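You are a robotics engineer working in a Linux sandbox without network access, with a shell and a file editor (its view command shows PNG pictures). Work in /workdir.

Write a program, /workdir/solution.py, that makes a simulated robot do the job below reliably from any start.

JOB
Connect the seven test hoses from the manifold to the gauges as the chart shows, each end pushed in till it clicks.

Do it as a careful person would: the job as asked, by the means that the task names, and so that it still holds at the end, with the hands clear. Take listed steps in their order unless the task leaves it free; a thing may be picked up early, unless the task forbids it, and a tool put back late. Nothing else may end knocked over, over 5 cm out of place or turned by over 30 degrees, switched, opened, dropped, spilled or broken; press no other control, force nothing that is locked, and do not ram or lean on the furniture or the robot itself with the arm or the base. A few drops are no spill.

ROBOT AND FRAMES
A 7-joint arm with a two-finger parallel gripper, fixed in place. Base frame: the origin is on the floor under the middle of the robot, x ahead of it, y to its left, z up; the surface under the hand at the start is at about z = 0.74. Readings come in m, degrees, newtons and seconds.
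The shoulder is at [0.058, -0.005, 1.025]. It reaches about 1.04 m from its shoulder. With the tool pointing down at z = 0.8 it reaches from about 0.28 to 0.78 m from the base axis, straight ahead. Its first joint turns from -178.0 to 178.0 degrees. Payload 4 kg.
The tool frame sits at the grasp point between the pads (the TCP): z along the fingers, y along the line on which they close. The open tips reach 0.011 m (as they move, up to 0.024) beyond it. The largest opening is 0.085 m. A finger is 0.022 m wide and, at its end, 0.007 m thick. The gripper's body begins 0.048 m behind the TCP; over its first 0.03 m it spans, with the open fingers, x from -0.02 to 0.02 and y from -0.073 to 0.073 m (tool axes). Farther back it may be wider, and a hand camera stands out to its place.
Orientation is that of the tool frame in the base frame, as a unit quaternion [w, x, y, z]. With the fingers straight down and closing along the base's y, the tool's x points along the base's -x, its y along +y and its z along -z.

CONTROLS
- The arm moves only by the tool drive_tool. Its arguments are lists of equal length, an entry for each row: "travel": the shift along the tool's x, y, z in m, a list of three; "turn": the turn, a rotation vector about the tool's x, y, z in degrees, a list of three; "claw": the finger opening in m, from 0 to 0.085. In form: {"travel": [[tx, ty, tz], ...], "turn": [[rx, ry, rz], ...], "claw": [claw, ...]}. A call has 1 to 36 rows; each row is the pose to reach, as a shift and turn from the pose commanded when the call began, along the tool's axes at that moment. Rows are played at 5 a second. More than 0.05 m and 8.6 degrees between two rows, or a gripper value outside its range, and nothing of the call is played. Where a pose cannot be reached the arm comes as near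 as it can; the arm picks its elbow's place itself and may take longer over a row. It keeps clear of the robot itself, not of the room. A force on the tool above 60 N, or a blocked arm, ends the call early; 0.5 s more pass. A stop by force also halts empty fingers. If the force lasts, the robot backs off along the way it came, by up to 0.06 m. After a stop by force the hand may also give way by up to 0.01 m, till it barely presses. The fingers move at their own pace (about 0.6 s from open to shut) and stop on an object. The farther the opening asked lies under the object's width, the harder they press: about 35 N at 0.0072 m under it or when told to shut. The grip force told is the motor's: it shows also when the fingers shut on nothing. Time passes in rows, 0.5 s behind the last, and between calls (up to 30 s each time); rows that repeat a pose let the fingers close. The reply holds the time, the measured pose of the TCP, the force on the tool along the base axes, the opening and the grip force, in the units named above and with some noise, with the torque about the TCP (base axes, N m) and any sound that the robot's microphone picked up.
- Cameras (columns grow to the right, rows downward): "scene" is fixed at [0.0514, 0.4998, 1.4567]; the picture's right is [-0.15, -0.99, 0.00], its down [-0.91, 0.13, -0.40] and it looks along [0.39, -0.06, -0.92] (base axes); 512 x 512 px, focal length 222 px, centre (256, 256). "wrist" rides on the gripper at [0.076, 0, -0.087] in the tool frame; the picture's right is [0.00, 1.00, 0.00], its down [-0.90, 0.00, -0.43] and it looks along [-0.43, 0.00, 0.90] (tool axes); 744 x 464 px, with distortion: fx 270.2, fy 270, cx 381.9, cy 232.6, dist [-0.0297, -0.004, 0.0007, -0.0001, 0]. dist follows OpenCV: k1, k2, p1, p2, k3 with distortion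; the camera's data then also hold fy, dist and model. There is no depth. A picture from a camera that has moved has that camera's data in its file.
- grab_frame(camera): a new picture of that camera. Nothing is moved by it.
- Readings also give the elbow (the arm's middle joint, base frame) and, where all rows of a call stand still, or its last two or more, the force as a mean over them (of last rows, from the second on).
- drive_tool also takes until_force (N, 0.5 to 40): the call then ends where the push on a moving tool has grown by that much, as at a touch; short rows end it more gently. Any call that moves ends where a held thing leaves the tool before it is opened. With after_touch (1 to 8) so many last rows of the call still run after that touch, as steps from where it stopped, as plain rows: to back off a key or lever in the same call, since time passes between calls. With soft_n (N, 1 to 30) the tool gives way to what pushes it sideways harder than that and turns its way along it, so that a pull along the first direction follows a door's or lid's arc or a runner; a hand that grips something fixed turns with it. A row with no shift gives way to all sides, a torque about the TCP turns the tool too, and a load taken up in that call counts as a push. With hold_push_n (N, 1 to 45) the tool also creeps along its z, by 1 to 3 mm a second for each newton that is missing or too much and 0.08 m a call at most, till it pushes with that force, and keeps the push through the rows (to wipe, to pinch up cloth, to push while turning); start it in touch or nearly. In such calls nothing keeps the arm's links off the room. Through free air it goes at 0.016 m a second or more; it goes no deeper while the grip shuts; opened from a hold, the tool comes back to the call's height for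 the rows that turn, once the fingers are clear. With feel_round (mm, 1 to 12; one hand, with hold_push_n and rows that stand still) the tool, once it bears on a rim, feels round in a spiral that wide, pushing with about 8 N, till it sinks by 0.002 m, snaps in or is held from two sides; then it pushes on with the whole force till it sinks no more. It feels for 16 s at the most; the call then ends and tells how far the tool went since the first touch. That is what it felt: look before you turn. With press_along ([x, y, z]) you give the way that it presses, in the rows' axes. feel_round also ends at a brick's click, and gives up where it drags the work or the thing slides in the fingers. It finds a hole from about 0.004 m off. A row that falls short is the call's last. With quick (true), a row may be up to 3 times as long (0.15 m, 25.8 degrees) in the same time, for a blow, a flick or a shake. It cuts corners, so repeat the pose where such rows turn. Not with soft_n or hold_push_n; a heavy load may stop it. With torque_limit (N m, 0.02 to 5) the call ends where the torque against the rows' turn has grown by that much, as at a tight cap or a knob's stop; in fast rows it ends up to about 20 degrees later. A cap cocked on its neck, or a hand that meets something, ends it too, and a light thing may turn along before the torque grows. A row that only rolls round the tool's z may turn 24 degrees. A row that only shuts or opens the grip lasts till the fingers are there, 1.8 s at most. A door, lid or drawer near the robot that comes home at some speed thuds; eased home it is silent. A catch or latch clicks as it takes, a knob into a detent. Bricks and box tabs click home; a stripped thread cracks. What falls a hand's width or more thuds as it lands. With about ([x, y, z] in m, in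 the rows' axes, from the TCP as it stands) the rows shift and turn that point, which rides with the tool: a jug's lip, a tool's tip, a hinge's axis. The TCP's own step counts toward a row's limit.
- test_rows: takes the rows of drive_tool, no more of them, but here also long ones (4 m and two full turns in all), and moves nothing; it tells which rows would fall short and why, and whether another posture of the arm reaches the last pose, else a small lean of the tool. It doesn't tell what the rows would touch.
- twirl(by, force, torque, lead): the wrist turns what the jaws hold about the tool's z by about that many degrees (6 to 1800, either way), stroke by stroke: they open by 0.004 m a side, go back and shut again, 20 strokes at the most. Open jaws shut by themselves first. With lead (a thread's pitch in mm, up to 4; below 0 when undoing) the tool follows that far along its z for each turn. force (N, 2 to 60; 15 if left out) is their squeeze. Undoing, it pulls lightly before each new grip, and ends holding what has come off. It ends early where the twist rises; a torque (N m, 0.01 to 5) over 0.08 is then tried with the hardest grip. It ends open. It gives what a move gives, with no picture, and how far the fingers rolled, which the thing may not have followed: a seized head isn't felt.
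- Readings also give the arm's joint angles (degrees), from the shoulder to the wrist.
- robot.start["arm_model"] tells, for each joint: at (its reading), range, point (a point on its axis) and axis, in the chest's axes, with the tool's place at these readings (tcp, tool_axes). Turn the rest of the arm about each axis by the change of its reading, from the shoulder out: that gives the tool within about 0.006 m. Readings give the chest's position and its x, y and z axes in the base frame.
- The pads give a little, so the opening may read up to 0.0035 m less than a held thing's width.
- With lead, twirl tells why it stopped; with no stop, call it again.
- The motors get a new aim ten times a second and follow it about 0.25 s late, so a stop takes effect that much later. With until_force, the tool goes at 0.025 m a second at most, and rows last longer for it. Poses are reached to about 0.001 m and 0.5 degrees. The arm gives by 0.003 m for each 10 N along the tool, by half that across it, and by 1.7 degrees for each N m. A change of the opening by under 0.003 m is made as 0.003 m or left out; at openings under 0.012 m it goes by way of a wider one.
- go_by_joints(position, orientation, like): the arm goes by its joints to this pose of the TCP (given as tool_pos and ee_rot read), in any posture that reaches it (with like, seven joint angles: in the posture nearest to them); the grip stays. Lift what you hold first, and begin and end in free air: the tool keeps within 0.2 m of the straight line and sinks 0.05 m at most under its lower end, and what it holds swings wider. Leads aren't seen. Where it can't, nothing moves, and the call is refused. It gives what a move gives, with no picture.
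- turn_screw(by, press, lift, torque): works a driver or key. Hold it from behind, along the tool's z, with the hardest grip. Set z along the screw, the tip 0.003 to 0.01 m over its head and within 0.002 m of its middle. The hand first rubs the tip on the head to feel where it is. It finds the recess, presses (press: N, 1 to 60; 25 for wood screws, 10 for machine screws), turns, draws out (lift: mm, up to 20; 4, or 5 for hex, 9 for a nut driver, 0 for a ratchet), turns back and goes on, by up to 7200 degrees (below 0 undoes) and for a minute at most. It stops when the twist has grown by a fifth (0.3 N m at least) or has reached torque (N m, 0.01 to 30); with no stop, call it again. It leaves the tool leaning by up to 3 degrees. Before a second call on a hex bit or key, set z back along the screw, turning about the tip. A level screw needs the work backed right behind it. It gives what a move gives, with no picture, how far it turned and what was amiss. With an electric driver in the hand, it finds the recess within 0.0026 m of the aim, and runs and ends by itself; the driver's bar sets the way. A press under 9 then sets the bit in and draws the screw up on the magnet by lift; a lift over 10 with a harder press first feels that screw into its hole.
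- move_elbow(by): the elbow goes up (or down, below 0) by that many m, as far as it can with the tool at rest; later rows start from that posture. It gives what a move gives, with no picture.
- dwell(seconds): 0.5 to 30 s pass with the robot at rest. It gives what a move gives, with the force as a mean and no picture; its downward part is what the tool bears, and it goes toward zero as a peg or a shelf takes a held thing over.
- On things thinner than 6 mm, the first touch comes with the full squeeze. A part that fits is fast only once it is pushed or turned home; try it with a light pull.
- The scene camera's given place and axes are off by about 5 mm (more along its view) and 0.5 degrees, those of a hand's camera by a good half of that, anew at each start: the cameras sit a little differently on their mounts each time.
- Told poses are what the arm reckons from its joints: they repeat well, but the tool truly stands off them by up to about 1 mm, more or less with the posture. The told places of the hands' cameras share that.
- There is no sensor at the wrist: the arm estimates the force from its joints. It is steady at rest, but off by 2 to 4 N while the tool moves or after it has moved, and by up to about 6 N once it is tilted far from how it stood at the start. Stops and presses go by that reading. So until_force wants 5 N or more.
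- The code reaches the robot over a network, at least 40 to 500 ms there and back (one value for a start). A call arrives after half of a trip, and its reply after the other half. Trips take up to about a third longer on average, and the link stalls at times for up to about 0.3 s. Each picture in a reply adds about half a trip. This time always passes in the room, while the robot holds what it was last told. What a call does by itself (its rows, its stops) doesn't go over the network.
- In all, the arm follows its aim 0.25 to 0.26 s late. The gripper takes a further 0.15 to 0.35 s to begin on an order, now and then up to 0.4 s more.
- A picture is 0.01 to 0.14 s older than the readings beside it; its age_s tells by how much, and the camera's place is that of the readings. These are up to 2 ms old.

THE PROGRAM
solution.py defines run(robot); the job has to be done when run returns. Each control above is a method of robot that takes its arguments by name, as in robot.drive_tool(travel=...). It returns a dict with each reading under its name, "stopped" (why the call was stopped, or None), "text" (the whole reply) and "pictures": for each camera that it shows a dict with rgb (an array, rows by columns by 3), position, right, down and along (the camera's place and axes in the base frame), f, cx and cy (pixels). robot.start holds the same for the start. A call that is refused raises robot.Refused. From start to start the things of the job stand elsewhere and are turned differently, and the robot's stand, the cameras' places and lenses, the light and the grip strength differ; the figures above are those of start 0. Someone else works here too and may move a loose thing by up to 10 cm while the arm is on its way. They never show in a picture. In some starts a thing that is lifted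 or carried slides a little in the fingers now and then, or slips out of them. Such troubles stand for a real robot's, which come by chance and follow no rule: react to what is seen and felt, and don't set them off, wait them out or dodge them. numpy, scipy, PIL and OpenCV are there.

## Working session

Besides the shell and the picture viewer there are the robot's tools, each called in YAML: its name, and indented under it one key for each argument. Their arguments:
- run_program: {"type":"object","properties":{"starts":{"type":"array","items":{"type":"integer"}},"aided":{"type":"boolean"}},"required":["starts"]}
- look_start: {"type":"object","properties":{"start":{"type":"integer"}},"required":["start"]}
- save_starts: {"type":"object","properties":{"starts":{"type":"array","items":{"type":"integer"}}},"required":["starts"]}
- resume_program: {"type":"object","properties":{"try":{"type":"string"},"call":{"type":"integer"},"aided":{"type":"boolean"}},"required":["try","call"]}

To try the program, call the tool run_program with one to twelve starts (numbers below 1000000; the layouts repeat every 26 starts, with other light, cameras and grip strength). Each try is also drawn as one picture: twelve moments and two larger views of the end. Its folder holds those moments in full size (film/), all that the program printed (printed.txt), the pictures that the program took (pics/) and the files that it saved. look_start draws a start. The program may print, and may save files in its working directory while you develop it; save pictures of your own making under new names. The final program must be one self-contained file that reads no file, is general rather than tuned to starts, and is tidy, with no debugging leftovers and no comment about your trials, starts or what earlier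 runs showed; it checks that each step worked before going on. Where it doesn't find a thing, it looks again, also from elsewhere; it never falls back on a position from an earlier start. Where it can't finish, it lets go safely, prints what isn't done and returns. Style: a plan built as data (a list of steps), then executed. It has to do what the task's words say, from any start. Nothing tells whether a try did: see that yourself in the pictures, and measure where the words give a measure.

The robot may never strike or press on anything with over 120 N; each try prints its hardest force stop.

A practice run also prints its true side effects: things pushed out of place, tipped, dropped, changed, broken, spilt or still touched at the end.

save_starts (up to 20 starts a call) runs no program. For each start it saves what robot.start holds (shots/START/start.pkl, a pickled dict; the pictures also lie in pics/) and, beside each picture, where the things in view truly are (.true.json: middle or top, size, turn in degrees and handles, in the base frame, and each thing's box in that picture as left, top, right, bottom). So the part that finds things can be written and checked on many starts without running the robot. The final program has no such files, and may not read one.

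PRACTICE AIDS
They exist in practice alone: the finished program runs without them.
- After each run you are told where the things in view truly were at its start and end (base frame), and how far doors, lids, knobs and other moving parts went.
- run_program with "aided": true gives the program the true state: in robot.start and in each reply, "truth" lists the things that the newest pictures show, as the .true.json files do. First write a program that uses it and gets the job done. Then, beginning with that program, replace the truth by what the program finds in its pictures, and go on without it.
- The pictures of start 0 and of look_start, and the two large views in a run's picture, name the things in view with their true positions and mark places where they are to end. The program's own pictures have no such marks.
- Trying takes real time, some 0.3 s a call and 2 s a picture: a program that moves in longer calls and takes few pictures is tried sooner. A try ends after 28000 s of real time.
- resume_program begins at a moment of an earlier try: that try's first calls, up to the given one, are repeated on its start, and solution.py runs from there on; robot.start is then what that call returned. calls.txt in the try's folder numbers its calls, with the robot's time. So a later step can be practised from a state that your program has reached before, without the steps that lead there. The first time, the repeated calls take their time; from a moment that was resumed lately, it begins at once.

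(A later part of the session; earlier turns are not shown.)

```bash
cd /workdir; cat src/c_picture.py src/e1_hose.py src/e2_grasp.py
```

```text
# ---------------------------------------------------------------- pictures

def sample(image, uv):
    """Bilinear values of an image at pixel positions of any shape."""
    flat = np.asarray(uv, np.float32).reshape(-1, 2)
    padded = np.zeros((-(-max(len(flat), 1) // 1024) * 1024, 2), np.float32)
    padded[:len(flat)] = flat
    values = cv2.remap(image, padded.reshape(-1, 1024, 2), None, cv2.INTER_LINEAR, borderValue=0)
    return values.reshape(-1, *image.shape[2:])[:len(flat)].reshape(uv.shape[:-1] + image.shape[2:])


class Picture:
    """A picture with its camera's lens and place."""

    def __init__(self, data):
        self.rgb = np.array(data["rgb"], np.float32)
        self.focal = np.array([data["f"], data.get("fy", data["f"])])
        self.centre = np.array([data["cx"], data["cy"]])
        self.dist = np.array(data.get("dist", np.zeros(5)), float)
        axes = np.stack([data["right"], data["down"], data["along"]], 1)
        self.told = Pose(np.array(data["position"], float), Rotation.from_matrix(axes).as_matrix())
        self.position, self.axes = self.told
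        self.clear = np.ones(self.rgb.shape[:2], np.float32)
        self.tool = None
        self.maps = {}

    def remount(self, error):
        """Allow for a shift and turn of the camera on its mount."""
        self.position = self.told.p + self.told.R @ error[:3]
        self.axes = self.told.R @ Rotation.from_rotvec(error[3:]).as_matrix()

    def hide_fingers(self, opening):
        """Mark the part of the picture that the gripper covers."""
        outline = np.array([(-2, 22), (9, 22), (17, 7), (17, -14), (33, -18), (64, -70), (-50, -70), (-50, -47),
                            (-7, -47), (-7, -18), (-2, -16)]) / 1000
        for side in (-1, 1):
            points = np.c_[np.full(len(outline), 0.011), side * (outline[:, 0] + opening / 2), outline[:, 1]]
            uv = self.project(self.tool.p + points @ self.tool.R.T)
            cv2.fillPoly(self.clear, [uv.round().astype(np.int32)], 0)

    def project(self, points):
        local = ((points - self.position) @ self.axes).astype(np.float32)
        depth = np.maximum(local[..., 2], 1e-3)
        x, y = local[..., 0] / depth, local[..., 1] / depth
        k1, k2, p1, p2, k3 = self.dist.tolist()
        r2 = np.minimum(x * x + y * y, 4.0)
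        scale = 1 + r2 * (k1 + r2 * (k2 + r2 * k3)) + 2 * (p1 * y + p2 * x)
        (fx, fy), (cx, cy) = self.focal.tolist(), self.centre.tolist()
        return np.stack([(x * scale + p2 * r2) * fx + cx, (y * scale + p1 * r2) * fy + cy], -1)

    def shows(self, uv):
        """Whether pixels lie in the picture and beside the fingers."""
        return sample(self.clear, uv) > 0.99

    def rays(self, uv):
        lens = np.array([[self.focal[0], 0, self.centre[0]], [0, self.focal[1], self.centre[1]], [0, 0, 1]])
        flat = cv2.undistortPointsIter(np.asarray(uv, float).reshape(-1, 1, 2), lens, self.dist, None, None,
                                       (cv2.TERM_CRITERIA_COUNT, 12, 0))[:, 0]
        return unit(np.c_[flat, np.ones(len(flat))] @ self.axes.T)

    def tones(self):
        """Log colours, in which an edge looks the same in light and shade."""
        if "tones" not in self.maps:
            self.maps["tones"] = np.log(cv2.GaussianBlur(self.rgb, (0, 0), 0.6) + 25)
        return self.maps["tones"]

    def tint(self, colour):
        """How strongly each pixel has a hose's colour, from 0 to about 1."""
        if colour not in self.maps:
            rgb = cv2.GaussianBlur(self.rgb, (0, 0), 0.7)
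            warm, green = rgb[..., 0] - rgb[..., 1], rgb[..., 1] - rgb[..., 2]
            saturation = np.hypot(warm, green) / (rgb.max(2) + 15)
            if colour in HUES:
                off = abs((np.degrees(np.arctan2(green, warm)) - HUES[colour] + 180) % 360 - 180)
                width = 13 if colour in ("red", "orange") else 24
                tint = np.clip((saturation - 0.06) / 0.33, 0, 1.2) * np.clip((width - off) / 6 + 0.5, 0, 1)
            else:
                level, pure = (rgb.min(2), 225) if colour == "white" else (255 - rgb.max(2), 215)
                ground = cv2.medianBlur(np.clip(level, 0, 255).astype(np.uint8), 31).astype(np.float32)
                ground = np.minimum(ground, cv2.morphologyEx(level, cv2.MORPH_OPEN, np.ones((9, 9))))
                full = np.clip(pure - ground, 25, 80)
                tint = np.clip((level - ground - 3) / full, 0, 1.2) * np.clip((0.28 - saturation) / 0.1, 0, 1)
            self.maps[colour] = tint.astype(np.float32)
        return self.maps[colour]


# ---------------------------------------------------------------- hoses and plugs

LOOSE_CUES = {"hex outline": 0.2, "hex ridges": 0.1, "hex end": 0.1, "hex blots": -0.2, "nose": 0.1, "tip": 0.05,
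              "ferrule": 0.1, "hose edges": 0.1, "collar edge": 0.05, "hose": 0.25, "collar": 0.1, "collar ends": 0.15,
              "tinted ferrule": -0.12, "tinted hex": -0.08}
HELD_CUES = {"hex ridges": 0.25, "hex end": 0.15, "hex back": 0.1, "hex blots": -0.25, "nose": 0.25, "tip": 0.1,
             "ferrule": 0.1, "ferrule end": 0.08, "hose edges": 0.05, "collar sides": 0.07}


def across(way, upward=UP):
    """Two unit vectors square to a direction: one sideways, one upward."""
    first = unit(np.cross(upward + [1e-4, 2e-4, 0], way))
    return first, np.cross(way, first)


def hose_match(pictures, colour, points, ways):
    """How well the pictures show a hose of this colour running through points, from 0 to 1."""
    total, weight = 0.0, 0.0
    for picture in pictures:
        side = 0.005 * unit(np.cross(ways, points - picture.position))
        uv = picture.project(np.stack([points, points + side, points - side]))
        middle, left, right = sample(picture.tint(colour), uv)
        seen = picture.shows(uv[0])
        total = total + seen * np.sqrt(np.clip(middle - 0.8 * np.maximum(left, right), 0, 1) + 0.01)
        weight = weight + seen
    return ((total + 0.15) / (weight + 0.6)) ** 2


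def trace_hose(pictures, colour, start, way, ceiling, goal=None, step=0.006, beam=300):
    """Follow a hose in space from one ferrule, perhaps to a known upright one. Gives its points and how well each showed."""
    bends = np.radians([0] + [9] * 6 + [19] * 6 + [31] * 6)[:, None]
    around = np.radians([0] + [*range(0, 360, 60), *range(30, 360, 60), *range(0, 360, 60)])[:, None]
    paths, seen, ways, gain = start[None, None], np.ones((1, 1)), way[None], np.zeros(1)
    for left in np.arange(round(HOSE_LENGTH / step))[::-1] * step:
        first, second = (axis[:, None] for axis in across(ways))
        ways = np.cos(bends) * ways[:, None] + np.sin(bends) * (np.cos(around) * first + np.sin(around) * second)
        points = paths[:, -1, None] + step * ways
        match = hose_match(pictures, colour, points, ways)
        height = points[..., 2] - TABLE
        astray = 100 * over(0.002, height) + 8 * over(height, ceiling)
        if goal is not None:
            to_goal = goal + min(left, 0.018) * UP - points
            detour = 0.02 * (1 - dot(unit(to_goal), ways)) * (left > 0.03)
            astray += 15 * over(np.linalg.norm(to_goal, axis=-1) + detour, over(left, 0.018) + 0.008)
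        gain = (gain[:, None] + 0.7 * np.tanh(match / 0.4) - 0.9 * bends[:, 0] ** 2 - astray).ravel()
        points, ways, match = points.reshape(-1, 3), ways.reshape(-1, 3), match.ravel()
        order = np.argsort(-gain)[:8 * beam]
        cells = np.round(np.c_[points[order] / 0.0025, ways[order] / 0.3]) @ 307.0 ** np.arange(6)
        keep = order[np.sort(np.unique(cells, return_index=True)[1])[:beam]]
        parents = keep // len(bends)
        paths = np.concatenate([paths[parents], points[keep, None]], 1)
        seen, ways, gain = np.c_[seen[parents], match[keep]], ways[keep], gain[keep]
    return paths[0], seen[0]


def plug_cues(picture, colour, centre, way, roll, weights, upward=UP):
    """For plug poses, how well one picture shows their outline and colours, and what its word is worth.

    At a roll of zero, a flat of the hexagon faces upward.
    """
    sight = centre - picture.position
    side = unit(np.cross(way, sight))
    front = np.cross(way, side)
    axes = np.stack([way, side, front], 1) / 1000
    pixel = np.linalg.norm(sight, axis=1)[:, None, None] / picture.focal[0]
    first, second = across(way, upward)
    twist = (roll + np.arctan2(dot(front, first), dot(front, second)) + np.pi / 6) % (np.pi / 3) - np.pi / 6
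    twist = np.degrees(twist)[:, None]

    def surface(along, radius, angle):
        """Points on the plug: mm along it, mm from its axis, degrees from the side that faces the camera."""
        local = np.broadcast_arrays(along, radius * np.sin(np.radians(angle)), radius * np.cos(np.radians(angle)))
        return centre[:, None] + np.stack(local, -1) @ axes

    def contrast(one, other):
        uv = picture.project(np.stack([one, other]))
        one, other = sample(picture.tones(), uv)
        seen = picture.shows(uv).all(0)
        jump = np.linalg.norm(((one - other) * seen[..., None]).sum(1), axis=1) / np.maximum(seen.sum(1), 1)
        return np.where(seen.any(1), jump / (jump + 0.2), 0.4)

    def edge(points, normal):
        return contrast(points + pixel * normal[:, None], points - pixel * normal[:, None])

    def sides(along, radius, angles=(-90, 90)):
        return np.mean([edge(surface(np.array(along), radius, angle), side) for angle in angles], 0)

    def tint(along, radius, angle):
        uv = picture.project(surface(np.array(along), np.array(radius), np.array(angle)))
        return np.where(picture.shows(uv), np.minimum(sample(picture.tint(colour), uv), 1), 0.4).mean(1)

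    def face(along, angles):
        """Points on the hexagon's flats."""
        angles = np.array(angles)
        return surface(along, 7.5 / np.cos(np.radians((angles + 30) % 60 - 30)), twist + angles)

    stub, hexagon = [-27.5, -30, -33], [-6, -1, 5, 10]
    cues = {
        "hex outline": lambda: sides(hexagon, 8.66, (twist - 90, twist + 90)),
        "hex ridges": lambda: (sides([-6, -3, 0], 8.66, (twist - 30, twist + 30))
                               + sides([4, 7, 10], 8.66, (twist - 30, twist + 30))) / 2,
        "hex end": lambda: np.mean([edge(face(12.2, [a - 12, a + 12]), way) for a in (-60, 0, 60)], 0),
        "hex back": lambda: np.mean([edge(face(-8.2, [a - 12, a + 12]), way) for a in (-60, 0, 60)], 0),
        "hex blots": lambda: np.mean([contrast(face(a, [b]), face(a + 5, [-b])) for a in (-6, -1, 5) for b in (-15, 15)], 0),
        "nose": lambda: sides([17, 19, 21, 23], 3.5),
        "tip": lambda: edge(surface(25, 2.6, np.array([-40, 0, 40])), way),
        "ferrule": lambda: sides([-23, -20, -17], 4.4),
        "ferrule end": lambda: edge(surface(-24.6, 4.4, np.array([-50, -25, 0, 25, 50])), way),
        "hose edges": lambda: sides(stub, 2.3),
        "collar edge": lambda: edge(face(-8.5, [-55, -28, 0, 28, 55]), way),
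        "collar sides": lambda: sides([-11.7, -10.3], 6),
        "hose": lambda: tint(stub, 0, 0) - 0.8 * np.maximum(tint(stub, 6, -90), tint(stub, 6, 90)),
        "collar": lambda: tint(-11, 6, [-30, 0, 30]),
        "collar ends": lambda: np.minimum(tint(-11, 6, [-55, -70]), tint(-11, 6, [55, 70])),
        "tinted ferrule": lambda: tint([-22.5, -22.5, -20, -20], 4.4, [-15, 15, -30, 30]),
        "tinted hex": lambda: tint([-5, -5, -5, 3], 7.5, [-40, 0, 40, 0]),
    }
    in_view = picture.shows(picture.project(surface(np.arange(-30, 30, 10), 0, 0))).mean(1)
    score = sum(weight * cues[name]() for name, weight in weights.items())
    return score, in_view ** 2 / np.maximum(pixel[:, 0, 0], 0.0007)


def plug_match(pictures, colour, centre, way, roll, weights=LOOSE_CUES):
    """How well plug poses explain the pictures: about 0.7 for a plug, under 0.45 for anything else."""
    total, weight = 0.0, 250.0
    for picture in pictures:
        if picture.shows(picture.project(centre)).any():
            score, worth = plug_cues(picture, colour, centre, way, roll, weights)
            total, weight = total + worth * score, weight + worth
    return total / weight + np.zeros(len(centre))


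def climb(score, spread, rounds, count):
    """The values that score best, found by sampling around the best so far."""
    random = np.random.default_rng(0)
    mean, cover = np.zeros(len(spread)), np.diag(np.square(spread))
    for _ in range(rounds):
        tries = random.multivariate_normal(mean, cover, count)
        scores = score(tries)
        best = tries[np.argsort(-scores)[:count // 8]]
        cover = 0.75 * (best - mean).T @ (best - mean) / len(best) + 0.15 * cover
        mean = best.mean(0)
    return mean, float(scores.max())


def varied(plug, changes, upward=UP):
    """Centres and directions of a plug shifted along, beside and above itself and turned sideways and upward."""
    axes = np.stack([plug.way, *across(plug.way, upward)])
    return plug.centre + changes[..., :3] @ axes, unit(plug.way + changes[..., 3:5] @ axes[1:])


def fit_plug(pictures, colour, guess, spread=1.0, count=160):
    """Refine the pose of a loose plug."""
    def score(changes):
        centres, ways = varied(guess, changes)
        lowest = centres[:, 2] + np.minimum(0.013 * ways[:, 2] - 0.006, 0.025 * ways[:, 2] - 0.002)
        return plug_match(pictures, colour, centres, ways, changes[:, 5]) - 30 * np.maximum(TABLE - lowest, 0)

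    change, best = climb(score, np.r_[spread * np.array([0.003, 0.0015, 0.0015, 0.14, 0.14]), 0.5], 9, count)
    return Plug(*varied(guess, change), best)


def fit_held(picture, guess, play):
    """Refine the pose (tool frame) of a plug in the fingers. Toward the camera it is given only some play."""
    spread = np.array([0.003, 0.0005, 0.001 * play, 0.07, 0.1 * play, 0.25])
    vary = partial(varied, guess._replace(centre=guess.centre * [1, 0, 1]), upward=np.array([1.0, 0, 0]))

    def score(changes):
        centres, ways, _ = in_base(Plug(*vary(changes), 0), picture.tool)
        match = plug_cues(picture, None, centres, ways, changes[:, 5], HELD_CUES, picture.tool.R[:, 0])[0]
        return match - 0.004 * np.square(changes / spread).sum(1)

    change, best = climb(score, spread, 14, 1200)
    return Plug(*vary(change), best)


def best_plugs(pictures, colour, centres, ways, count):
    """The best few distinct plugs among many guesses, each refined."""
    score = plug_match(pictures, colour, centres, ways, 0.0)
    plugs = []
    while len(plugs) < count and score.max() > 0:
        k = score.argmax()
        plugs.append(fit_plug(pictures, colour, Plug(centres[k], ways[k], 0)))
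        score[(np.linalg.norm(centres - centres[k], axis=1) < 0.012) & (ways @ ways[k] > 0.7)] = 0
    return sorted(plugs, key=lambda plug: -plug.score)


def follow_hose(pictures, colour, plug, ceiling):
    """The hose that leaves a known plug, with the plug at its other end."""
    points, seen = trace_hose(pictures, colour, plug.centre - 0.025 * plug.way, -plug.way, ceiling)
    random = np.random.default_rng(0)
    ends = random.integers(len(points) - 9, len(points), 900)
    ways = unit(unit(points[ends] - points[ends - 2]) + random.normal(0, 0.2, (900, 3)))
    centres = points[ends] + ways * random.uniform(0.022, 0.04, (900, 1)) + random.normal(0, 0.001, (900, 3))
    return Hose(points, seen, [plug] + best_plugs(pictures, colour, centres, ways, 2)[:1])


def rating(hose):
    """How sure a found hose is: about 3 for a true one."""
    return 2 * hose.seen.mean() + sum(plug.score for plug in hose.plugs) if hose else 0.0


def find_plugs(pictures, colour, bench):
    """The likeliest plugs of this colour that lie anywhere on the bench."""
    grid = lattice(bench.world([0, 0.05, 0]), bench.ex, bench.ey, 0.6, 0.33, 0.0025).reshape(-1, 3)
    grid[:, 2] = bench.surface(grid)
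    grid = np.vstack([grid + height * UP for height in (0.005, 0.012, 0.02)])
    tint, seen = np.zeros((2, len(grid)))
    for picture in pictures:
        uv = picture.project(grid)
        tint, seen = tint + sample(picture.tint(colour) * picture.clear, uv), seen + picture.shows(uv)
    grid = grid[(tint > 0.35 * (0.5 + seen)) & (seen > 1)]
    ways = heading(np.radians(np.arange(0, 360, 15.0)))
    points, ways = np.repeat(grid, len(ways), 0), np.tile(ways, (len(grid), 1))
    ways = unit(ways - over(points[:, 2] - bench.surface(points), 0.007)[:, None] / 0.04 * UP)
    for back in (0, 0.007, 0.014):
        if len(points):
            keep = hose_match(pictures, colour, points - back * ways, ways) > 0.25
            points, ways = points[keep], ways[keep]
    plugs = best_plugs(pictures, colour, points + 0.028 * ways + 0.001 * UP, ways, 5) if len(points) else []
    return [plug for plug in plugs if plug.score > 0.42]


def find_hose(pictures, colour, bench, ceiling=0.012):
    """A loose hose of this colour anywhere on the bench, or None."""
    hoses = [follow_hose(pictures, colour, plug, ceiling) for plug in find_plugs(pictures, colour, bench)[:3]]
    return max(hoses, key=rating, default=None)


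# ---------------------------------------------------------------- grasps

Grasp = namedtuple("Grasp", "tilt roll depth claw flip")
READY = 0.03
FINGERTIP = 0.0244
PAD = np.array([-0.006, 0, 0.021])
SQUARE = Grasp(np.radians(56), 0, 0, 0.028, 1)


def grasp_pose(plug, grasp):
    """The tool pose that takes a plug by its hexagon, leaning back over the hose. Either may be arrays.

    The depth tells how far the gripping point of the pads lies past the plug's axis.
    """
    tilt, roll, depth, _, flip = (np.asarray(value, float)[..., None] for value in grasp)
    side, up = across(plug.way)
    normal = np.cos(roll) * up + np.sin(roll) * side
    axes = frame(np.sin(tilt) * plug.way - np.cos(tilt) * normal, flip * (np.cos(tilt) * plug.way + np.sin(tilt) * normal))
    return Pose(plug.centre - depth * normal - axes @ PAD, axes)


def settled(plug):
    """A plug that seems to lie flat on the table, laid exactly so."""
    if abs(plug.way[2]) > 0.1 or plug.centre[2] > TABLE + 0.0105:
        return plug
    return Plug(at_height(plug.centre, 0.0075), unit(plug.way * [1, 1, 0]), plug.score)


def in_tool(plug, tool):
    return Plug(tool.R.T @ (plug.centre - tool.p), tool.R.T @ plug.way, plug.score)


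def in_base(held, tool):
    return Plug(tool.p + (tool.R @ held.centre[..., None])[..., 0], (tool.R @ held.way[..., None])[..., 0], held.score)


def tip_of(plug):
    return plug.centre + 0.025 * plug.way


def holding(held, tip, way, lean):
    """The tool pose that puts a held plug's tip at a place, pointing one way, with the hand on the side of lean."""
    axes = frame(way, lean) @ frame(held.way, -UP).T
    return Pose(tip - axes @ tip_of(held), axes)


def pushing_grip():
    """A plug in the tool frame when the fingers are shut on its ferrule, their corners behind the hexagon."""
    way = np.array([np.sin(np.radians(40)), 0, np.cos(np.radians(40))])
    return Plug(np.array([0.011, 0, FINGERTIP]) + 0.012 * way, way, 1.0)
```

```bash
cd /workdir; cat dev/hooks.py dev/watches.py dev/full.py lg.sh mk.sh; ls dev runs | tr '\n' ' '
```

```text
# ---- development hooks (not part of the final program)
import pickle as _pk, time as _tm, traceback as _tb
np.set_printoptions(suppress=True,linewidth=170,precision=4)
LOG=[]; _TXT=open('log.txt','w'); CALLS=[0]; JOB=[None]; STEP=[0]
def log(*a):
    _TXT.write(' '.join(str(x) for x in a)+'\n'); _TXT.flush()
def plain(x):
    if isinstance(x,Picture): return ('pic',getattr(x,'index',None))
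    if isinstance(x,Bench): return ('bench',x.origin[0],x.origin[1],x.yaw)
    if isinstance(x,(tuple,list)): return [plain(y) for y in x]
    if isinstance(x,dict): return {k:plain(v) for k,v in x.items()}
    if isinstance(x,np.ndarray): return x.copy()
    return x if x is None or isinstance(x,(int,float,str,set,np.generic)) else str(type(x))
def rec(kind,**k):
    LOG.append(dict(kind=kind,call=CALLS[0],**plain(k)))
def dump(): _pk.dump(LOG,open('log.pkl','wb'))
class Counted:
    def __init__(s,r): s._r=r; s.start=r.start; s.Refused=r.Refused; s.truth=None; s.time=0
    def __getattr__(s,n):
        f=getattr(s._r,n)
        def g(**k):
            CALLS[0]+=1
            try: r=f(**k)
            except s._r.Refused as e:
                log('!'+str(CALLS[0]),n,'REFUSED',str(e)[:300],LL(np.array(k.get('position',[0,0,0]))),np.round(k.get('like',[]))); raise
            if r.get('truth'): s.truth=r['truth']
            if 'joint angles' in r:
                s.time=r['time']
                extra=[l for l in r['text'].splitlines() if l.startswith('heard') or 'reach' in l or 'short' in l]
                like=('like',[int(a) for a in k['like']]) if 'like' in k and np.abs(np.array(k['like'])-r['joint angles']).max()>12 else ''
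                odd=(r['stopped'] and 'until_force' not in k) or extra
                log(('!' if odd else '')+str(CALLS[0]),n[:5],r['time'],len(k.get('travel',[])),'q',[int(a) for a in r['joint angles']],LL(np.array(r['tool_pos'])),'F',r.get('mean force',r['wrist_force']),'o',r['opening'],r['grip_force'],r['stopped'] or '',extra or '',like)
                LOG.append(dict(kind='move',call=CALLS[0],n=n,time=r['time'],q=r['joint angles'],pose=tuple(read_pose(r)),F=r.get('mean force',r['wrist_force']),o=r['opening'],truth=[(t['name'],t['centre'],t.get('tilt')) for t in r.get('truth') or [] if 'hose' in t['name']]))
            return r
        return g
def LB(p): return '(%.0f %.0f %.0f)'%tuple(np.array(p)*1000)
def LL(p):
    j=JOB[0]
    return '(%.1f %.1f %.1f)'%tuple(j.mover.room.bench.local(p)*1000) if j and j.mover.room else str(p)
def PL(pl):
    b=JOB[0].mover.room.bench; w=pl.way@b.axes
    return '%s az%.0f el%.0f s%.2f'%(LL(pl.centre),np.degrees(np.arctan2(w[1],w[0])),np.degrees(np.arcsin(w[2])),pl.score)
def HH(h): return '%s pitch %.1f yaw %.1f %.2f'%((h.centre*1000).round(1),np.degrees(np.arctan2(h.way[0],h.way[2])),np.degrees(h.way[1]),h.score)
def TT(colour,near=None,r=0.08):
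    j=JOB[0]; near=j.arm.pose.p if near is None else near
    T=[t for t in (j.arm.robot.truth or []) if t['name']==f'{colour} hose plug']
    return ' '.join('T%s tilt %s'%(LL(np.array(t['centre'])),t.get('tilt')) for t in T if np.linalg.norm(t['centre']-near)<r)
_look=Arm.look
def _look2(self,camera='wrist'):
    p=_look(self,camera); p.index=CALLS[0]
    rec('pic',index=p.index,camera=camera,tool=p.tool,opening=self.opening,mount=self.mount.copy(),balance=self.balance.copy(),truth=getattr(self.robot,'truth',None),pose=self.pose)
    log(CALLS[0],'PIC',camera)
    return p
Arm.look=_look2
def state(j):
    a=j.arm; room=j.mover.room
    return dict(step=STEP[0],mount=a.mount,balance=a.balance,eyes=np.array(a.eyes),eye=a.eye,aim=a.aim,claw=a.claw,clicks=a.clicks,
      reply={k:v for k,v in a.reply.items() if k not in('pictures','truth')},bench=room and room.bench,hoses=room and room.hoses,seated=room and room.seated,colour=j.hand.colour,held=j.hand.held,along=j.hand.along,curl=j.hand.curl,far_part=j.hand.far_part,squints=list(j.hand.squints),pops=a.pops,
      extra={k:v for k,v in vars(j).items() if isinstance(v,(int,float,list,dict,set,str))})
def un_hose(h): return Hose(h[0],h[1],[Plug(*p) for p in h[2]])
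def restore(j,s):
    a=j.arm; a.mount,a.balance,a.eyes,a.eye,a.aim,a.claw,a.clicks=s['mount'],s['balance'],list(s['eyes']),Pose(*s['eye']),Pose(*s['aim']),s['claw'],s['clicks']
    a.reply=s['reply']; room=j.mover.room=Room(Bench(*s['bench'][1:]))
    room.hoses={c:un_hose(h) for c,h in s['hoses'].items()}; room.seated=dict(s['seated'])
    j.hand.along=s.get('along'); j.hand.curl=s.get('curl',0); j.hand.far_part=s.get('far_part') and un_hose(s['far_part']); j.hand.squints=list(s.get('squints',[0.0])); a.pops=s.get('pops',0); j.hand.colour=s['colour']; j.hand.held=s['held'] and Plug(*s['held']); vars(j).update(s['extra'])
def watch(name,owner=None,say=None,keep=False,before=None):
    f=getattr(owner,name) if owner else globals()[name]
    def g(*a,**k):
        b=a[1:] if owner else a
        if keep: rec('state',at=name,args=b,state=state(JOB[0]))
        if before: log('>',CALLS[0],name,before(*a,**k))
        t=_tm.process_time()
        try: r=f(*a,**k)
        except Setback as e:
            log('<',CALLS[0],name,'SETBACK',e); raise
        t=_tm.process_time()-t
        rec(name,args=b,kw=k,result=r,cpu=t)
        if say: log('<',CALLS[0],name,'%.1fs'%t,say(r,*a,**k))
        return r
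    setattr(owner,name,g) if owner else globals().__setitem__(name,g)
def GG(c): return 'none' if c.handle is None else 'cost %.1f %s tilt %.0f roll %.0f depth %.1f claw %.0f flip %d'%(c.cost,PL(c.handle),np.degrees(c.grasp.tilt),np.degrees(c.grasp.roll),c.grasp.depth*1000,c.grasp.claw*1000,c.grasp.flip)
def HO(h): return 'none' if not h else 'r%.2f '%(rating(h) if h.seen is not None else 0)+' | '.join(PL(p) for p in h.plugs)
def AZ(v):
    w=v@JOB[0].mover.room.bench.axes; return '%.0f'%np.degrees(np.arctan2(w[1],w[0]))
watch('find_hose'); watch('calibrate',say=lambda r,*a:str(r[1]*1000)); watch('follow_hose'); watch('free_ends',Finder,lambda r,s,P,c,p:' || '.join('%.2f sn%.2f %s'%(end_rating(h),h.seen.mean(),' '.join(PL(q) for q in h.plugs)) for h in r))
watch('fit_held',say=lambda r,*a:HH(r)+' from '+HH(a[1])+' '+TH(a[0].tool)+' M'+LL(in_base(r,a[0].tool).centre))
def TH(P=None):
    j=JOB[0]; P=P or j.arm.pose
    T=[t for t in (j.arm.robot.truth or []) if t['name']==f'{j.hand.colour} hose plug' and np.linalg.norm(t['centre']-P.p)<0.05]
    return ' '.join('T%s tilt %s tool%s'%(LL(np.array(t['centre'])),t.get('tilt'),(P.R.T@(t['centre']-P.p)*1000).round(1)) for t in T)
watch('survey',Finder,lambda r,*a:''.join('\n     %s %s'%(c,HO(h)) for c,h in r.items()))
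watch('locate',Finder,lambda r,s,c:'%s %d pics %s %s'%(c,len(r),HO(s.room.hoses[c]),TT(c,r=9)),keep=True)
watch('plug_grasp',Handler,lambda r,*a:GG(r),keep=True); watch('hose_grasp',Handler,lambda r,*a:GG(r)+' along %s'%r.along)
watch('pick',Handler,lambda r,s,*a:'o %.4f curl %.1f '%(s.arm.opening,s.curl)+HH(s.held)+' '+TH(),keep=True)
watch('resting_place',Handler,lambda r,s,*a:PL(r))
watch('holds_well',Plugger,lambda r,s,*a:str(r),keep=True); watch('find_pulled_plugs',Finder,lambda r,s:str(s.room.seated))
watch('lay_down',Handler,keep=True); watch('comb',Handler,keep=True); watch('combing_line',Handler,lambda r,s:LL(r[0].p)+LL(r[0].p+r[1]))
watch('approach',Plugger,lambda r,s,*a:PORTS[r[0]]+' lean '+AZ(r[1])+(' land '+LB(r[2]) if r[2] is not None else ''),keep=True)
watch('port_shift',Plugger,lambda r,s,p,k,l:'%.1f %.1f n%d'%(r@l*1000,r@np.cross(UP,l)*1000,len(s.squints)))
watch('enter',Plugger,lambda r,s,p,l:'depth %.1f '%(s.depth(p)*1000)+HH(s.held)+' '+TH(),keep=True); watch('sweep',Plugger,lambda *a:'')
watch('push',Plugger,lambda r,s,p,*a:'%s depth %.1f '%(r,s.depth(p)*1000)+TT(s.colour))
watch('carry',Handler,before=lambda s,stops,*a:' '.join(LB(t.place)+'h'*t.hanging for t in stops)); watch('connections',Job,lambda r,s:str({c:s.room.hindering(c) for c in CHART if s.room.hindering(c)})+' '+' '.join(t.title.split()[-2] for t in r[::3]))
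watch('seat',Plugger,keep=True); watch('leave',Plugger,keep=True); watch('recover',Job,lambda *a:'',keep=True)
_perform=Job.perform
def _perform2(self,step):
    rec('state',at='step',args=[step.title],state=state(self)); dump()
    log('=====',CALLS[0],'t=%.0f'%self.arm.robot.time,step.title)
    ok=_perform(self,step); STEP[0]+=1
    if not ok: log('===== FAILED',step.title)
    return ok
Job.perform=_perform2
_init=Job.__init__
def _init2(self,robot):
    _init(self,robot); JOB[0]=self
Job.__init__=_init2
def print(*a): log('PRINT',*a)
def revive(robot,name,call,at=None):
    import glob,builtins
    d=f'/workdir/runs/{name}'
    L=_pk.load(open(d+'/log.pkl','rb')); s=[e for e in L if e['kind']=='state' and e['call']==call and at in(None,e['at'])][0]
    st,sight=[e for e in L if e['kind']=='origin'][0]['data']
    c=Counted(robot); c.start=st
    j=Job.__new__(Job); mv=Arm.move; lk=Arm.look
    Arm.move=lambda *a,**k:None
    def fake_look(self,*a):
        p=Picture(st['pictures']['wrist']); p.tool=read_pose(st); p.hide_fingers(READY); return p
    Arm.look=fake_look; j.__init__(c); Arm.move=mv; Arm.look=lk
    restore(j,s['state']); CALLS[0]=call; STEP[0]=s['state']['step']; c.time=s['state']['reply']['time']
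    LOG.append(dict(kind='origin',call=call,data=(st,None)))
    return j,s
def guarded(f):
    import builtins
    try: f()
    except Exception:
        log(_tb.format_exc()); builtins.print('EXC',_tb.format_exc().splitlines()[-1])
    finally:
        j=JOB[0]
        if j and j.mover.room: rec('state',at='end',args=[],state=state(j)); builtins.print('seated',len(j.mover.room.seated),'t',j.arm.robot.time,'calls',CALLS[0])
        dump()
def origin(robot):
    st={k:v for k,v in robot.start.items() if k!='truth'}; st['pictures']={'wrist':st['pictures']['wrist']}
    LOG.append(dict(kind='origin',call=0,data=(st,None)))
class Enough(Exception): pass
_p3=Job.perform
def _perform3(self,step):
    if STEP[0]>=globals().get('LIMIT',99) or self.arm.robot.time>globals().get('TMAX',9999): raise Enough()
    ok=_p3(self,step)
    if not ok and globals().get('STOP',0): raise Enough()
    return ok
Job.perform=_perform3
_run=run
def run(robot):
    origin(robot)
    def go():
        try: _run(Counted(robot))
        except Enough: pass
    guarded(go)
#!/bin/bash
# lg.sh RUN from to [width] [all]
d=/workdir/runs/$1; [ -d $d ] || d=$(ls -d /workdir/runs/$1*|tail -1)
f="PIC|^[0-9]+ (drive|go_by|dwell)"; [ -n "$5" ] && f="PIC"
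awk -v a=${2:-0} -v b=${3:-99999} '{s=$0; sub(/^[^0-9]*/,"",s); if ($0!~/^PRINT|^  |FAILED/) n=s+0; if(n>=a&&n<=b) print}' $d/log.txt | grep -vE "$f" | cut -c1-${4:-190}
#!/bin/bash
cd /workdir; if [ -z "$1" ]; then cat src/*.py > solution.py; else (cat src/*.py dev/hooks.py dev/watches.py; echo "$2"; cat dev/$1.py) > solution.py; fi; python3 -m py_compile solution.py
dev: common.py e1_old.txt fake.py full.py hooks.py lab.py resume17.py rod.py sub.py survey1.py t.py t_audit.py t_cal.py t_cross.py t_ends.py t_held.py t_held2.py t_hole.py t_hose.py t_land.py t_land2.py t_lean.py t_lean2.py t_lean3.py t_line.py t_peck.py t_pitch.py t_pk.py t_ports.py t_push.py t_replay.py t_rod.py t_slide.py t_sq.py t_stats.py t_survey.py t_traj.py t_why.py t_z.py v_black.py v_hand.py v_held.py v_over.py v_pics.py v_top.py watches.py x1.py x2.py x3.py x4.py x5.py x6.py x7.py  runs: 002_start1 004_start0 005_start0 006_start0 007_start0 008_start0 009_start0 010_start0 011_start0 012_start0 013_start0 014_start0 014_start12 014_start14 014_start15 014_start17 014_start18 014_start2 014_start20 014_start23 014_start24 014_start25 014_start6 015_start15 015_start2 016_start0 016_start12 016_start17 016_start18 016_start20 016_start23 016_start25 016_start6 017_start0 017_start14 018_start0 019_start0 020_start0 021_start14 022_start0 022_start14 022_start15 022_start20 023_start0 024_start0 025_start14 026_start0 026_start12 026_start14 026_start2 026_start20 027_start0 027_start12 027_start14 027_start2 027_start20 028_start0 029_start0 030_start1 030_start10 030_start11 030_start13 030_start16 030_start19 030_start3 030_start4 030_start5 030_start7 030_start8 030_start9 031_start0 031_start1 031_start10 031_start12 031_start13 031_start16 031_start18 031_start19 031_start3 031_start4 031_start7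 031_start9 032_start0 032_start11 032_start12 032_start14 032_start17 032_start18 032_start2 032_start20 032_start21 032_start22 032_start5 032_start8 
```

```bash
cd /workdir; cat dev/common.py dev/t_why.py dev/v_pics.py dev/v_held.py; grep -n "did not find\|did not click\|sticks\|did not stay" runs/032_start*/log.txt | cut -c1-170
```

```text
import glob, json, pickle, sys, time, os
for _f in sorted(glob.glob('/workdir/src/*.py')):
    exec(compile(open(_f).read(), _f, 'exec'))
def load(png):
    d=json.load(open(png[:-4]+'.json')); d['rgb']=cv2.imread(png)[...,::-1].copy()
    return Picture(d)
def pics(run,cam='wrist'): return [load(f) for f in sorted(glob.glob(f'/workdir/runs/{run}/pics/*_{cam}.png'))]
def save(name,img): cv2.imwrite(f'/workdir/v/{name}.png',np.clip(img,0,255).astype(np.uint8)[...,::-1] if img.ndim==3 else np.clip(img,0,255).astype(np.uint8))
def grid(ims,n):
    h=max(i.shape[0] for i in ims); w=max(i.shape[1] for i in ims)
    ims=[np.pad(i,((0,h-i.shape[0]),(0,w-i.shape[1]),(0,0))) for i in ims]
    ims+= [np.zeros_like(ims[0])]*(-len(ims)%n)
    return np.vstack([np.hstack(ims[i:i+n]) for i in range(0,len(ims),n)])
S14=(0,2,6,12,14,15,17,18,20,23,24,25)
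def cal14(s):
    o,yaw,m=pickle.load(open('/workdir/cal14.pkl','rb'))[s]
    P=pics(f'014_start{s}')[1:]
    for p in P: p.remount(m)
    return Bench(o[0],o[1],yaw),m,P
def truth(s):
    T=[]
    for c in ('scene','wrist'):
        for t in json.load(open(f'/workdir/shots/{s%26}/pics/000_{c}.true.json'))['things']:
            if not any(t['name']==u['name'] and t['centre']==u['centre'] for u in T): T.append(t)
    return T
EYE=Pose(np.array([0.076,0,-0.087]),np.array([[0,-0.9026,-0.4305],[1,0,0],[0,-0.4305,0.9026]]))
def tool_of(p,eye=EYE):
    R=p.told.R@eye.R.T
    return Pose(p.told.p-R@eye.p,R)
def prep14(s):
    b,m,P=cal14(s)
    g=lattice(b.world([0,0.05,0.003]),b.ex,b.ey,0.42,0.1,0.004)
    im=sample(P[0].rgb,P[0].project(g)); grey=np.median(im[abs(b.local(g)[...,0])>0.2],0)
    for k,p in enumerate(P):
        p.rgb*=grey.mean()/grey
        p.tool=tool_of(p); p.hide_fingers(0.085 if k<8 else (0.03,0.017,0,0)[k-8])
    return b,m,P
def draw_plug(img,p,pl,col=(255,0,255),z=1):
    side=unit(np.cross(pl.way,pl.centre-p.position))
    prof=[(-25,4.4),(-13,4.4),(-13,6),(-9,6),(-8.2,8.4),(12.2,8.4),(13,3.5),(25,3.5)]
    pts=np.array([pl.centre+(s*pl.way+r*side)/1000 for s,r in prof+[(s,-r) for s,r in prof[::-1]]])
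    cv2.polylines(img,[((p.project(pts)+0.5)*z*16-8).astype(np.int32)],True,col,1,cv2.LINE_AA,4)
np.set_printoptions(suppress=True,linewidth=170,precision=4)
def tri(obs):
    A=np.zeros((3,3));b=np.zeros(3)
    for c,uv in obs:
        d=c.rays(np.array(uv,float))[0]; M=np.eye(3)-np.outer(d,d); A+=M; b+=M@c.position
    return np.linalg.solve(A,b)
COL=dict(red=(255,0,0),orange=(255,140,0),yellow=(255,255,0),green=(0,255,0),blue=(0,120,255),white=(255,0,255),black=(0,255,255))
class Run:
    def __init__(s,name):
        s.dir=sorted(glob.glob(f'/workdir/runs/{name}*'))[-1] if not os.path.isdir(f'/workdir/runs/{name}') else f'/workdir/runs/{name}'
        s.log=pickle.load(open(s.dir+'/log.pkl','rb')); s.meta={e['index']:e for e in s.log if e['kind']=='pic'}
        s.files=sorted(glob.glob(s.dir+'/pics/*.png'),key=lambda f:int(os.path.basename(f).split('_')[0])); s.cache={}
        s.files=[f for f in s.files if not os.path.basename(f).startswith('000')]
        s.file=dict(zip(sorted(s.meta),s.files[-len(s.meta):] if len(s.files)>=len(s.meta) else s.files))
    def pic(s,i):
        if isinstance(i,(tuple,list)): i=i[1]
        if i not in s.cache:
            e=s.meta[i]; p=load(s.file[i]); p.index=i
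            if e['camera']=='wrist':
                p.tool=Pose(*e['tool']); p.rgb*=e['balance']; p.remount(e['mount']); p.hide_fingers(e['opening'])
            if len(s.cache)>25: s.cache.clear()
            s.cache[i]=p
        return s.cache[i]
    def of(s,kind): return [e for e in s.log if e['kind']==kind]
def un_hose(h): return Hose(h[0],h[1],[Plug(*p) for p in h[2]])
def un_bench(b): return Bench(*b[1:])
def draw_hose(img,p,h,c,z=1):
    cv2.polylines(img,[((p.project(h.points)+0.5)*z*16-8).astype(np.int32)],False,COL[c],1,cv2.LINE_AA,4)
    for pl in h.plugs: draw_plug(img,p,pl,COL[c],z)
def u8(p): return np.ascontiguousarray(np.clip(p.rgb,0,255).astype(np.uint8))
exec(open('/workdir/dev/common.py').read())
class A: pass
def build(R,s):
    st=R.of('origin')[0]['data'][0]
    arm=A(); arm.joints=Kinematics(st); arm.reply=s['reply']; arm.pose=read_pose(s['reply']); arm.posture=np.radians(s['reply']['joint angles']); arm.opening=s['reply']['opening']
    m=Mover.__new__(Mover); m.arm=arm; m.random=np.random.default_rng(0); m.room=Room(un_bench(s['bench']))
    m.room.hoses={c:un_hose(h) for c,h in s['hoses'].items()}; m.room.seated=dict(s['seated'])
    h=Plugger(m); h.colour=s['colour']; h.held=s['held'] and Plug(*s['held']); h.along=s.get('along'); h.curl=s.get('curl',0); h.far_part=s.get('far_part') and un_hose(s['far_part'])
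    return h
if __name__=='__main__':
  for a in sys.argv[1:]:
    n,c=a.split(':'); R=Run(n); e=[e for e in R.of('state') if e['call']==int(c) and e['at']=='plug_grasp'][0]
    h=build(R,e['state']); colour=e['args'][0]; hose=h.room.hoses[colour]; pl=settled(hose.plugs[0]); b=h.bench
    print(a,colour,'plug',(b.local(pl.centre)*1000).round(),(pl.way@b.axes).round(2),'anchor',h.room.anchors(colour),'r',np.linalg.norm(pl.centre[:2]).round(2))
    side,up=across(pl.way); rel=(hose.points[::-1]-pl.centre)@np.stack([pl.way,side,up],1)*1000
    print('   hose',' '.join('(%d %d %d)'%tuple(p) for p in rel[::6]))
    for t in (20,35,45,56,66):
        P=stacked([grasp_pose(pl,Grasp(np.radians(t),0,0,0.028,1))])
        print('   tilt',t,'own',np.round(np.ravel(h.room.gaps(P,0.028,[without(hose,pl)]))*1000),'others',np.round(np.ravel(h.room.gaps(P,0.028,h.room.others(colour)))*1000)[1:],'strain',h.mover.postures(P)[1].round(1),np.degrees(h.mover.postures(P)[0]).round())
# v_pics.py RUN cols scale idx...
exec(open('/workdir/dev/common.py').read())
R=Run(sys.argv[1]); ims=[]
for i in sys.argv[4:]:
    p=R.pic(int(i)); im=cv2.resize(u8(p),None,fx=float(sys.argv[3]),fy=float(sys.argv[3]),interpolation=cv2.INTER_AREA); cv2.putText(im,i,(5,20),0,0.7,(255,0,255),2); ims.append(im)
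save('m',grid(ims,int(sys.argv[2])))
exec(open('/workdir/dev/common.py').read())
ims=[]
for a in sys.argv[1:]:
    n,c=a.split(':'); R=Run(n); e=[e for e in R.of('fit_held') if e['call']==int(c)][0]; p=R.pic(e['args'][0][0]); h=Plug(*e['result']); z=4
    uv=p.project(in_base(h,p.tool).centre).round().astype(int); im=cv2.resize(u8(p),None,fx=z,fy=z,interpolation=cv2.INTER_CUBIC); raw=im.copy(); draw_plug(im,p,in_base(h,p.tool),z=z)
    for i in (raw,im): ims.append(np.clip(255*(i[(uv[1]-70)*z:(uv[1]+60)*z,(uv[0]-32)*z:(uv[0]+32)*z]/255.)**0.7,0,255))
save('m',grid(ims,6))
runs/032_start14/log.txt:550:< 419 enter SETBACK the plug did not find port TOOL
runs/032_start14/log.txt:551:PRINT plug in both ends of the yellow hose: the plug did not find port TOOL
runs/032_start14/log.txt:636:< 487 seat SETBACK the plug did not stay in port TOOL
runs/032_start14/log.txt:637:PRINT plug in both ends of the yellow hose: the plug did not stay in port TOOL
runs/032_start14/log.txt:1116:< 854 enter SETBACK the plug did not find port RELIEF
runs/032_start14/log.txt:1117:PRINT plug in both ends of the red hose: the plug did not find port RELIEF
runs/032_start14/log.txt:1366:< 1051 enter SETBACK the plug did not find port LOW
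runs/032_start14/log.txt:1367:PRINT plug in both ends of the green hose: the plug did not find port LOW
runs/032_start18/log.txt:126:< 101 enter SETBACK the plug did not find port A
runs/032_start18/log.txt:127:PRINT plug in one end of the red hose: the plug did not find port A
runs/032_start18/log.txt:1177:< 936 enter SETBACK the plug did not find port E
runs/032_start18/log.txt:1178:PRINT plug in one end of the white hose: the plug did not find port E
runs/032_start2/log.txt:1591:< 1217 enter SETBACK the plug did not find port D
runs/032_start2/log.txt:1592:PRINT plug in both ends of the green hose: the plug did not find port D
runs/032_start22/log.txt:520:< 404 enter SETBACK the plug did not find port F
runs/032_start22/log.txt:521:PRINT plug in both ends of the orange hose: the plug did not find port F
runs/032_start22/log.txt:1195:< 943 seat SETBACK the plug did not click in port B
runs/032_start22/log.txt:1196:PRINT plug in one end of the blue hose: the plug did not click in port B
runs/032_start22/log.txt:1306:< 1039 enter SETBACK the plug did not find port B
runs/032_start22/log.txt:1307:PRINT plug in one end of the blue hose: the plug did not find port B
```

```bash
cd /workdir; for x in 14:419 14:854 14:1051 18:101 18:936 2:1217 22:404 22:1039; do s=${x%:*}; c=${x#*:}; echo "--- $x"; ./lg.sh 032_start$s $((c-62)) $c 200 | grep -E "pick|approach|fit_held|port_shift|sweep|enter" | awk '!/sweep/{print} /sweep/{n++} END{print n" sweeps"}'; done
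```

```text
--- 14:419
< 365 pick 0.5s o 0.0173 curl 0.2 [-5.  -0.5 21.3] pitch 45.3 yaw -0.1 0.76 T(113.3 -76.4 15.0) tilt 60 tool[-5.8  0.3 20.5]
< 365 approach 0.1s TOOL lean 180
< 373 fit_held 0.3s [-6.   0.7 20.3] pitch 45.0 yaw 5.9 0.63 from [-5.  -0.5 21.3] pitch 45.3 yaw -0.1 0.76 T(44.7 130.8 80.0) tilt 2 tool[-5.2  0.7 20.1] M(45.5 130.8 80.4)
< 373 port_shift 0.0s -0.4 0.9 n5
< 397 fit_held 0.2s [-6.1  0.7 19.9] pitch 43.8 yaw 5.7 0.63 from [-5.  -0.5 21.3] pitch 45.3 yaw -0.1 0.76 T(44.0 131.5 80.0) tilt 2 tool[-5.6  1.  19.9] M(44.4 131.2 80.4)
< 397 port_shift 0.0s -0.4 0.7 n6
< 419 enter SETBACK the plug did not find port TOOL
 sweeps
--- 14:854
< 800 pick 0.4s o 0.0167 curl -0.9 [-5.  -0.8 20.7] pitch 34.0 yaw -0.1 0.76 T(-20.3 -95.5 13.0) tilt 66 tool[-6.1  0.3 19.4]
< 800 approach 0.1s RELIEF lean 170
< 808 fit_held 0.3s [-5.9 -0.3 19.4] pitch 34.6 yaw -2.3 0.48 from [-5.  -0.8 20.7] pitch 34.0 yaw -0.1 0.76 T(-43.0 130.8 78.0) tilt 19 tool[-6.1  0.7 22.1] M(-44.8 130.1 80.1)
< 808 port_shift 0.0s -0.2 0.6 n12
< 832 fit_held 0.3s [-6.2 -0.3 19.7] pitch 23.6 yaw -3.2 0.49 from [-5.  -0.8 20.7] pitch 34.0 yaw -0.1 0.76 T(-43.7 131.5 78.0) tilt 19 tool[-5.7  0.9 22. ] M(-44.7 130.4 80.2)
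< 832 port_shift 0.0s -0.3 0.5 n13
< 854 enter SETBACK the plug did not find port RELIEF
 sweeps
--- 14:1051
< 990 pick 0.3s o 0.0173 curl 0.5 [-5.5 -0.8 20.8] pitch 44.9 yaw -0.2 0.73 T(172.0 -122.4 12.0) tilt 69 tool[-5.8  0.1 21.2]
< 990 approach 0.1s LOW lean 180
< 998 fit_held 0.3s [-5.7  0.3 20.5] pitch 46.1 yaw 5.1 0.70 from [-5.5 -0.8 20.8] pitch 44.9 yaw -0.2 0.73 T(-90.3 131.5 79.0) tilt 2 tool[-5.6  1.1 20.2] M(-90.0 130.7 78.8)
< 998 port_shift 0.0s -0.2 0.3 n15
< 1029 fit_held 0.3s [-7.   0.5 19.9] pitch 44.5 yaw 3.8 0.55 from [-5.5 -0.8 20.8] pitch 44.9 yaw -0.2 0.73 T(-91.0 132.2 80.0) tilt 6 tool[-4.3  0.5 18.3] M(-88.0 132.2 80.7)
< 1029 port_shift 0.0s -0.6 0.6 n16
< 1051 enter SETBACK the plug did not find port LOW
 sweeps
--- 18:101
< 42 pick 0.4s o 0.0173 curl 1.0 [-5.4 -1.3 20.8] pitch 45.3 yaw 0.1 0.78 T(251.1 -15.9 7.0) tilt 90 tool[-5.3  0.  22.8]
< 42 approach 0.1s A lean -140 land (56 -110 42)
< 53 fit_held 0.3s [-5.4  0.2 20.8] pitch 46.9 yaw 0.9 0.74 from [-5.4 -1.3 20.8] pitch 45.3 yaw 0.1 0.78 T(-135.7 1.2 78.0) tilt 1 tool[-5.4  1.2 21.1] M(-135.2 0.4 78.2)
< 53 port_shift 0.0s -0.2 -0.1 n2
< 79 fit_held 0.3s [-4.8  0.5 20.5] pitch 54.7 yaw -1.2 0.78 from [-5.4 -1.3 20.8] pitch 45.3 yaw 0.1 0.78 T(-136.4 2.0 79.0) tilt 3 tool[-4.7  0.7 21.6] M(-136.8 1.3 79.9)
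< 79 port_shift 0.0s -0.5 -0.1 n3
< 101 enter SETBACK the plug did not find port A
 sweeps
--- 18:936
< 879 fit_held 0.3s [-5.9  0.6 21.4] pitch 33.2 yaw 0.5 0.76 from [-6.3 -0.7 20.4] pitch 34.1 yaw -0.4 0.70 T(45.3 0.1 78.0) tilt 1 tool[-5.8  0.8 21.4] M(45.5 -0.0 78.0)
< 879 port_shift 0.0s -0.0 -0.2 n10
< 906 fit_held 0.2s [-6.4  0.7 21.9] pitch 35.6 yaw -0.3 0.77 from [-6.3 -0.7 20.4] pitch 34.1 yaw -0.4 0.70 T(43.2 0.8 77.0) tilt 2 tool[-5.5  1.1 21.6] M(44.2 0.7 77.2)
< 906 port_shift 0.0s -0.0 -0.2 n10
< 936 enter SETBACK the plug did not find port E
 sweeps
--- 2:1217
< 1160 pick 0.4s o 0.0172 curl 0.0 [-5.   0.1 20.5] pitch 34.0 yaw -0.0 0.62 T(-83.3 -85.2 17.0) tilt 53 tool[-6.2 -0.4 21.3]
< 1160 approach 0.1s D lean -160 land (207 -75 42)
< 1170 fit_held 0.2s [-5.6  0.3 19.6] pitch 36.1 yaw 1.4 0.63 from [-5.   0.1 20.5] pitch 34.0 yaw -0.0 0.62 T(2.6 0.9 80.0) tilt 2 tool[-7.  -0.2 21.7] M(0.2 0.5 80.9)
< 1170 port_shift 0.0s 0.0 -0.7 n11
< 1195 fit_held 0.2s [-5.9  0.5 19.2] pitch 39.0 yaw 0.2 0.66 from [-5.   0.1 20.5] pitch 34.0 yaw -0.0 0.62 T(1.6 0.9 80.0) tilt 4 tool[-7.  -0.2 21.2] M(-0.6 0.8 81.1)
< 1195 port_shift 0.0s 0.0 -0.7 n11
< 1217 enter SETBACK the plug did not find port D
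 sweeps
--- 22:404
< 346 pick 0.4s o 0.0173 curl -1.0 [-6.6 -0.1 21.6] pitch 44.8 yaw 0.0 0.88 
< 346 approach 0.2s F lean -130 land (246 156 42)
< 355 fit_held 0.3s [-7.   0.3 21.2] pitch 46.0 yaw 2.7 0.69 from [-6.6 -0.1 21.6] pitch 44.8 yaw 0.0 0.88  M(88.7 0.7 79.3)
< 355 port_shift 0.0s -0.2 -0.3 n7
< 379 fit_held 0.2s [-5.9 -0.5 20.6] pitch 53.4 yaw -0.6 0.72 from [-6.6 -0.1 21.6] pitch 44.8 yaw 0.0 0.88  M(90.0 -1.3 78.7)
< 379 port_shift 0.0s -0.1 0.1 n8
< 404 enter SETBACK the plug did not find port F
 sweeps
--- 22:1039
< 1007 fit_held 0.2s [-5.6  0.2 21.3] pitch 60.9 yaw 8.1 0.51 from [-6.2  1.1 20.7] pitch 55.1 yaw -0.1 0.80 T(-87.8 0.3 79.0) tilt 0 tool[-6.7 -0.3 21.2] M(-88.4 -0.2 78.0)
< 1007 port_shift 0.0s 0.0 0.0 n13
< 1039 enter SETBACK the plug did not find port B
 sweeps
```

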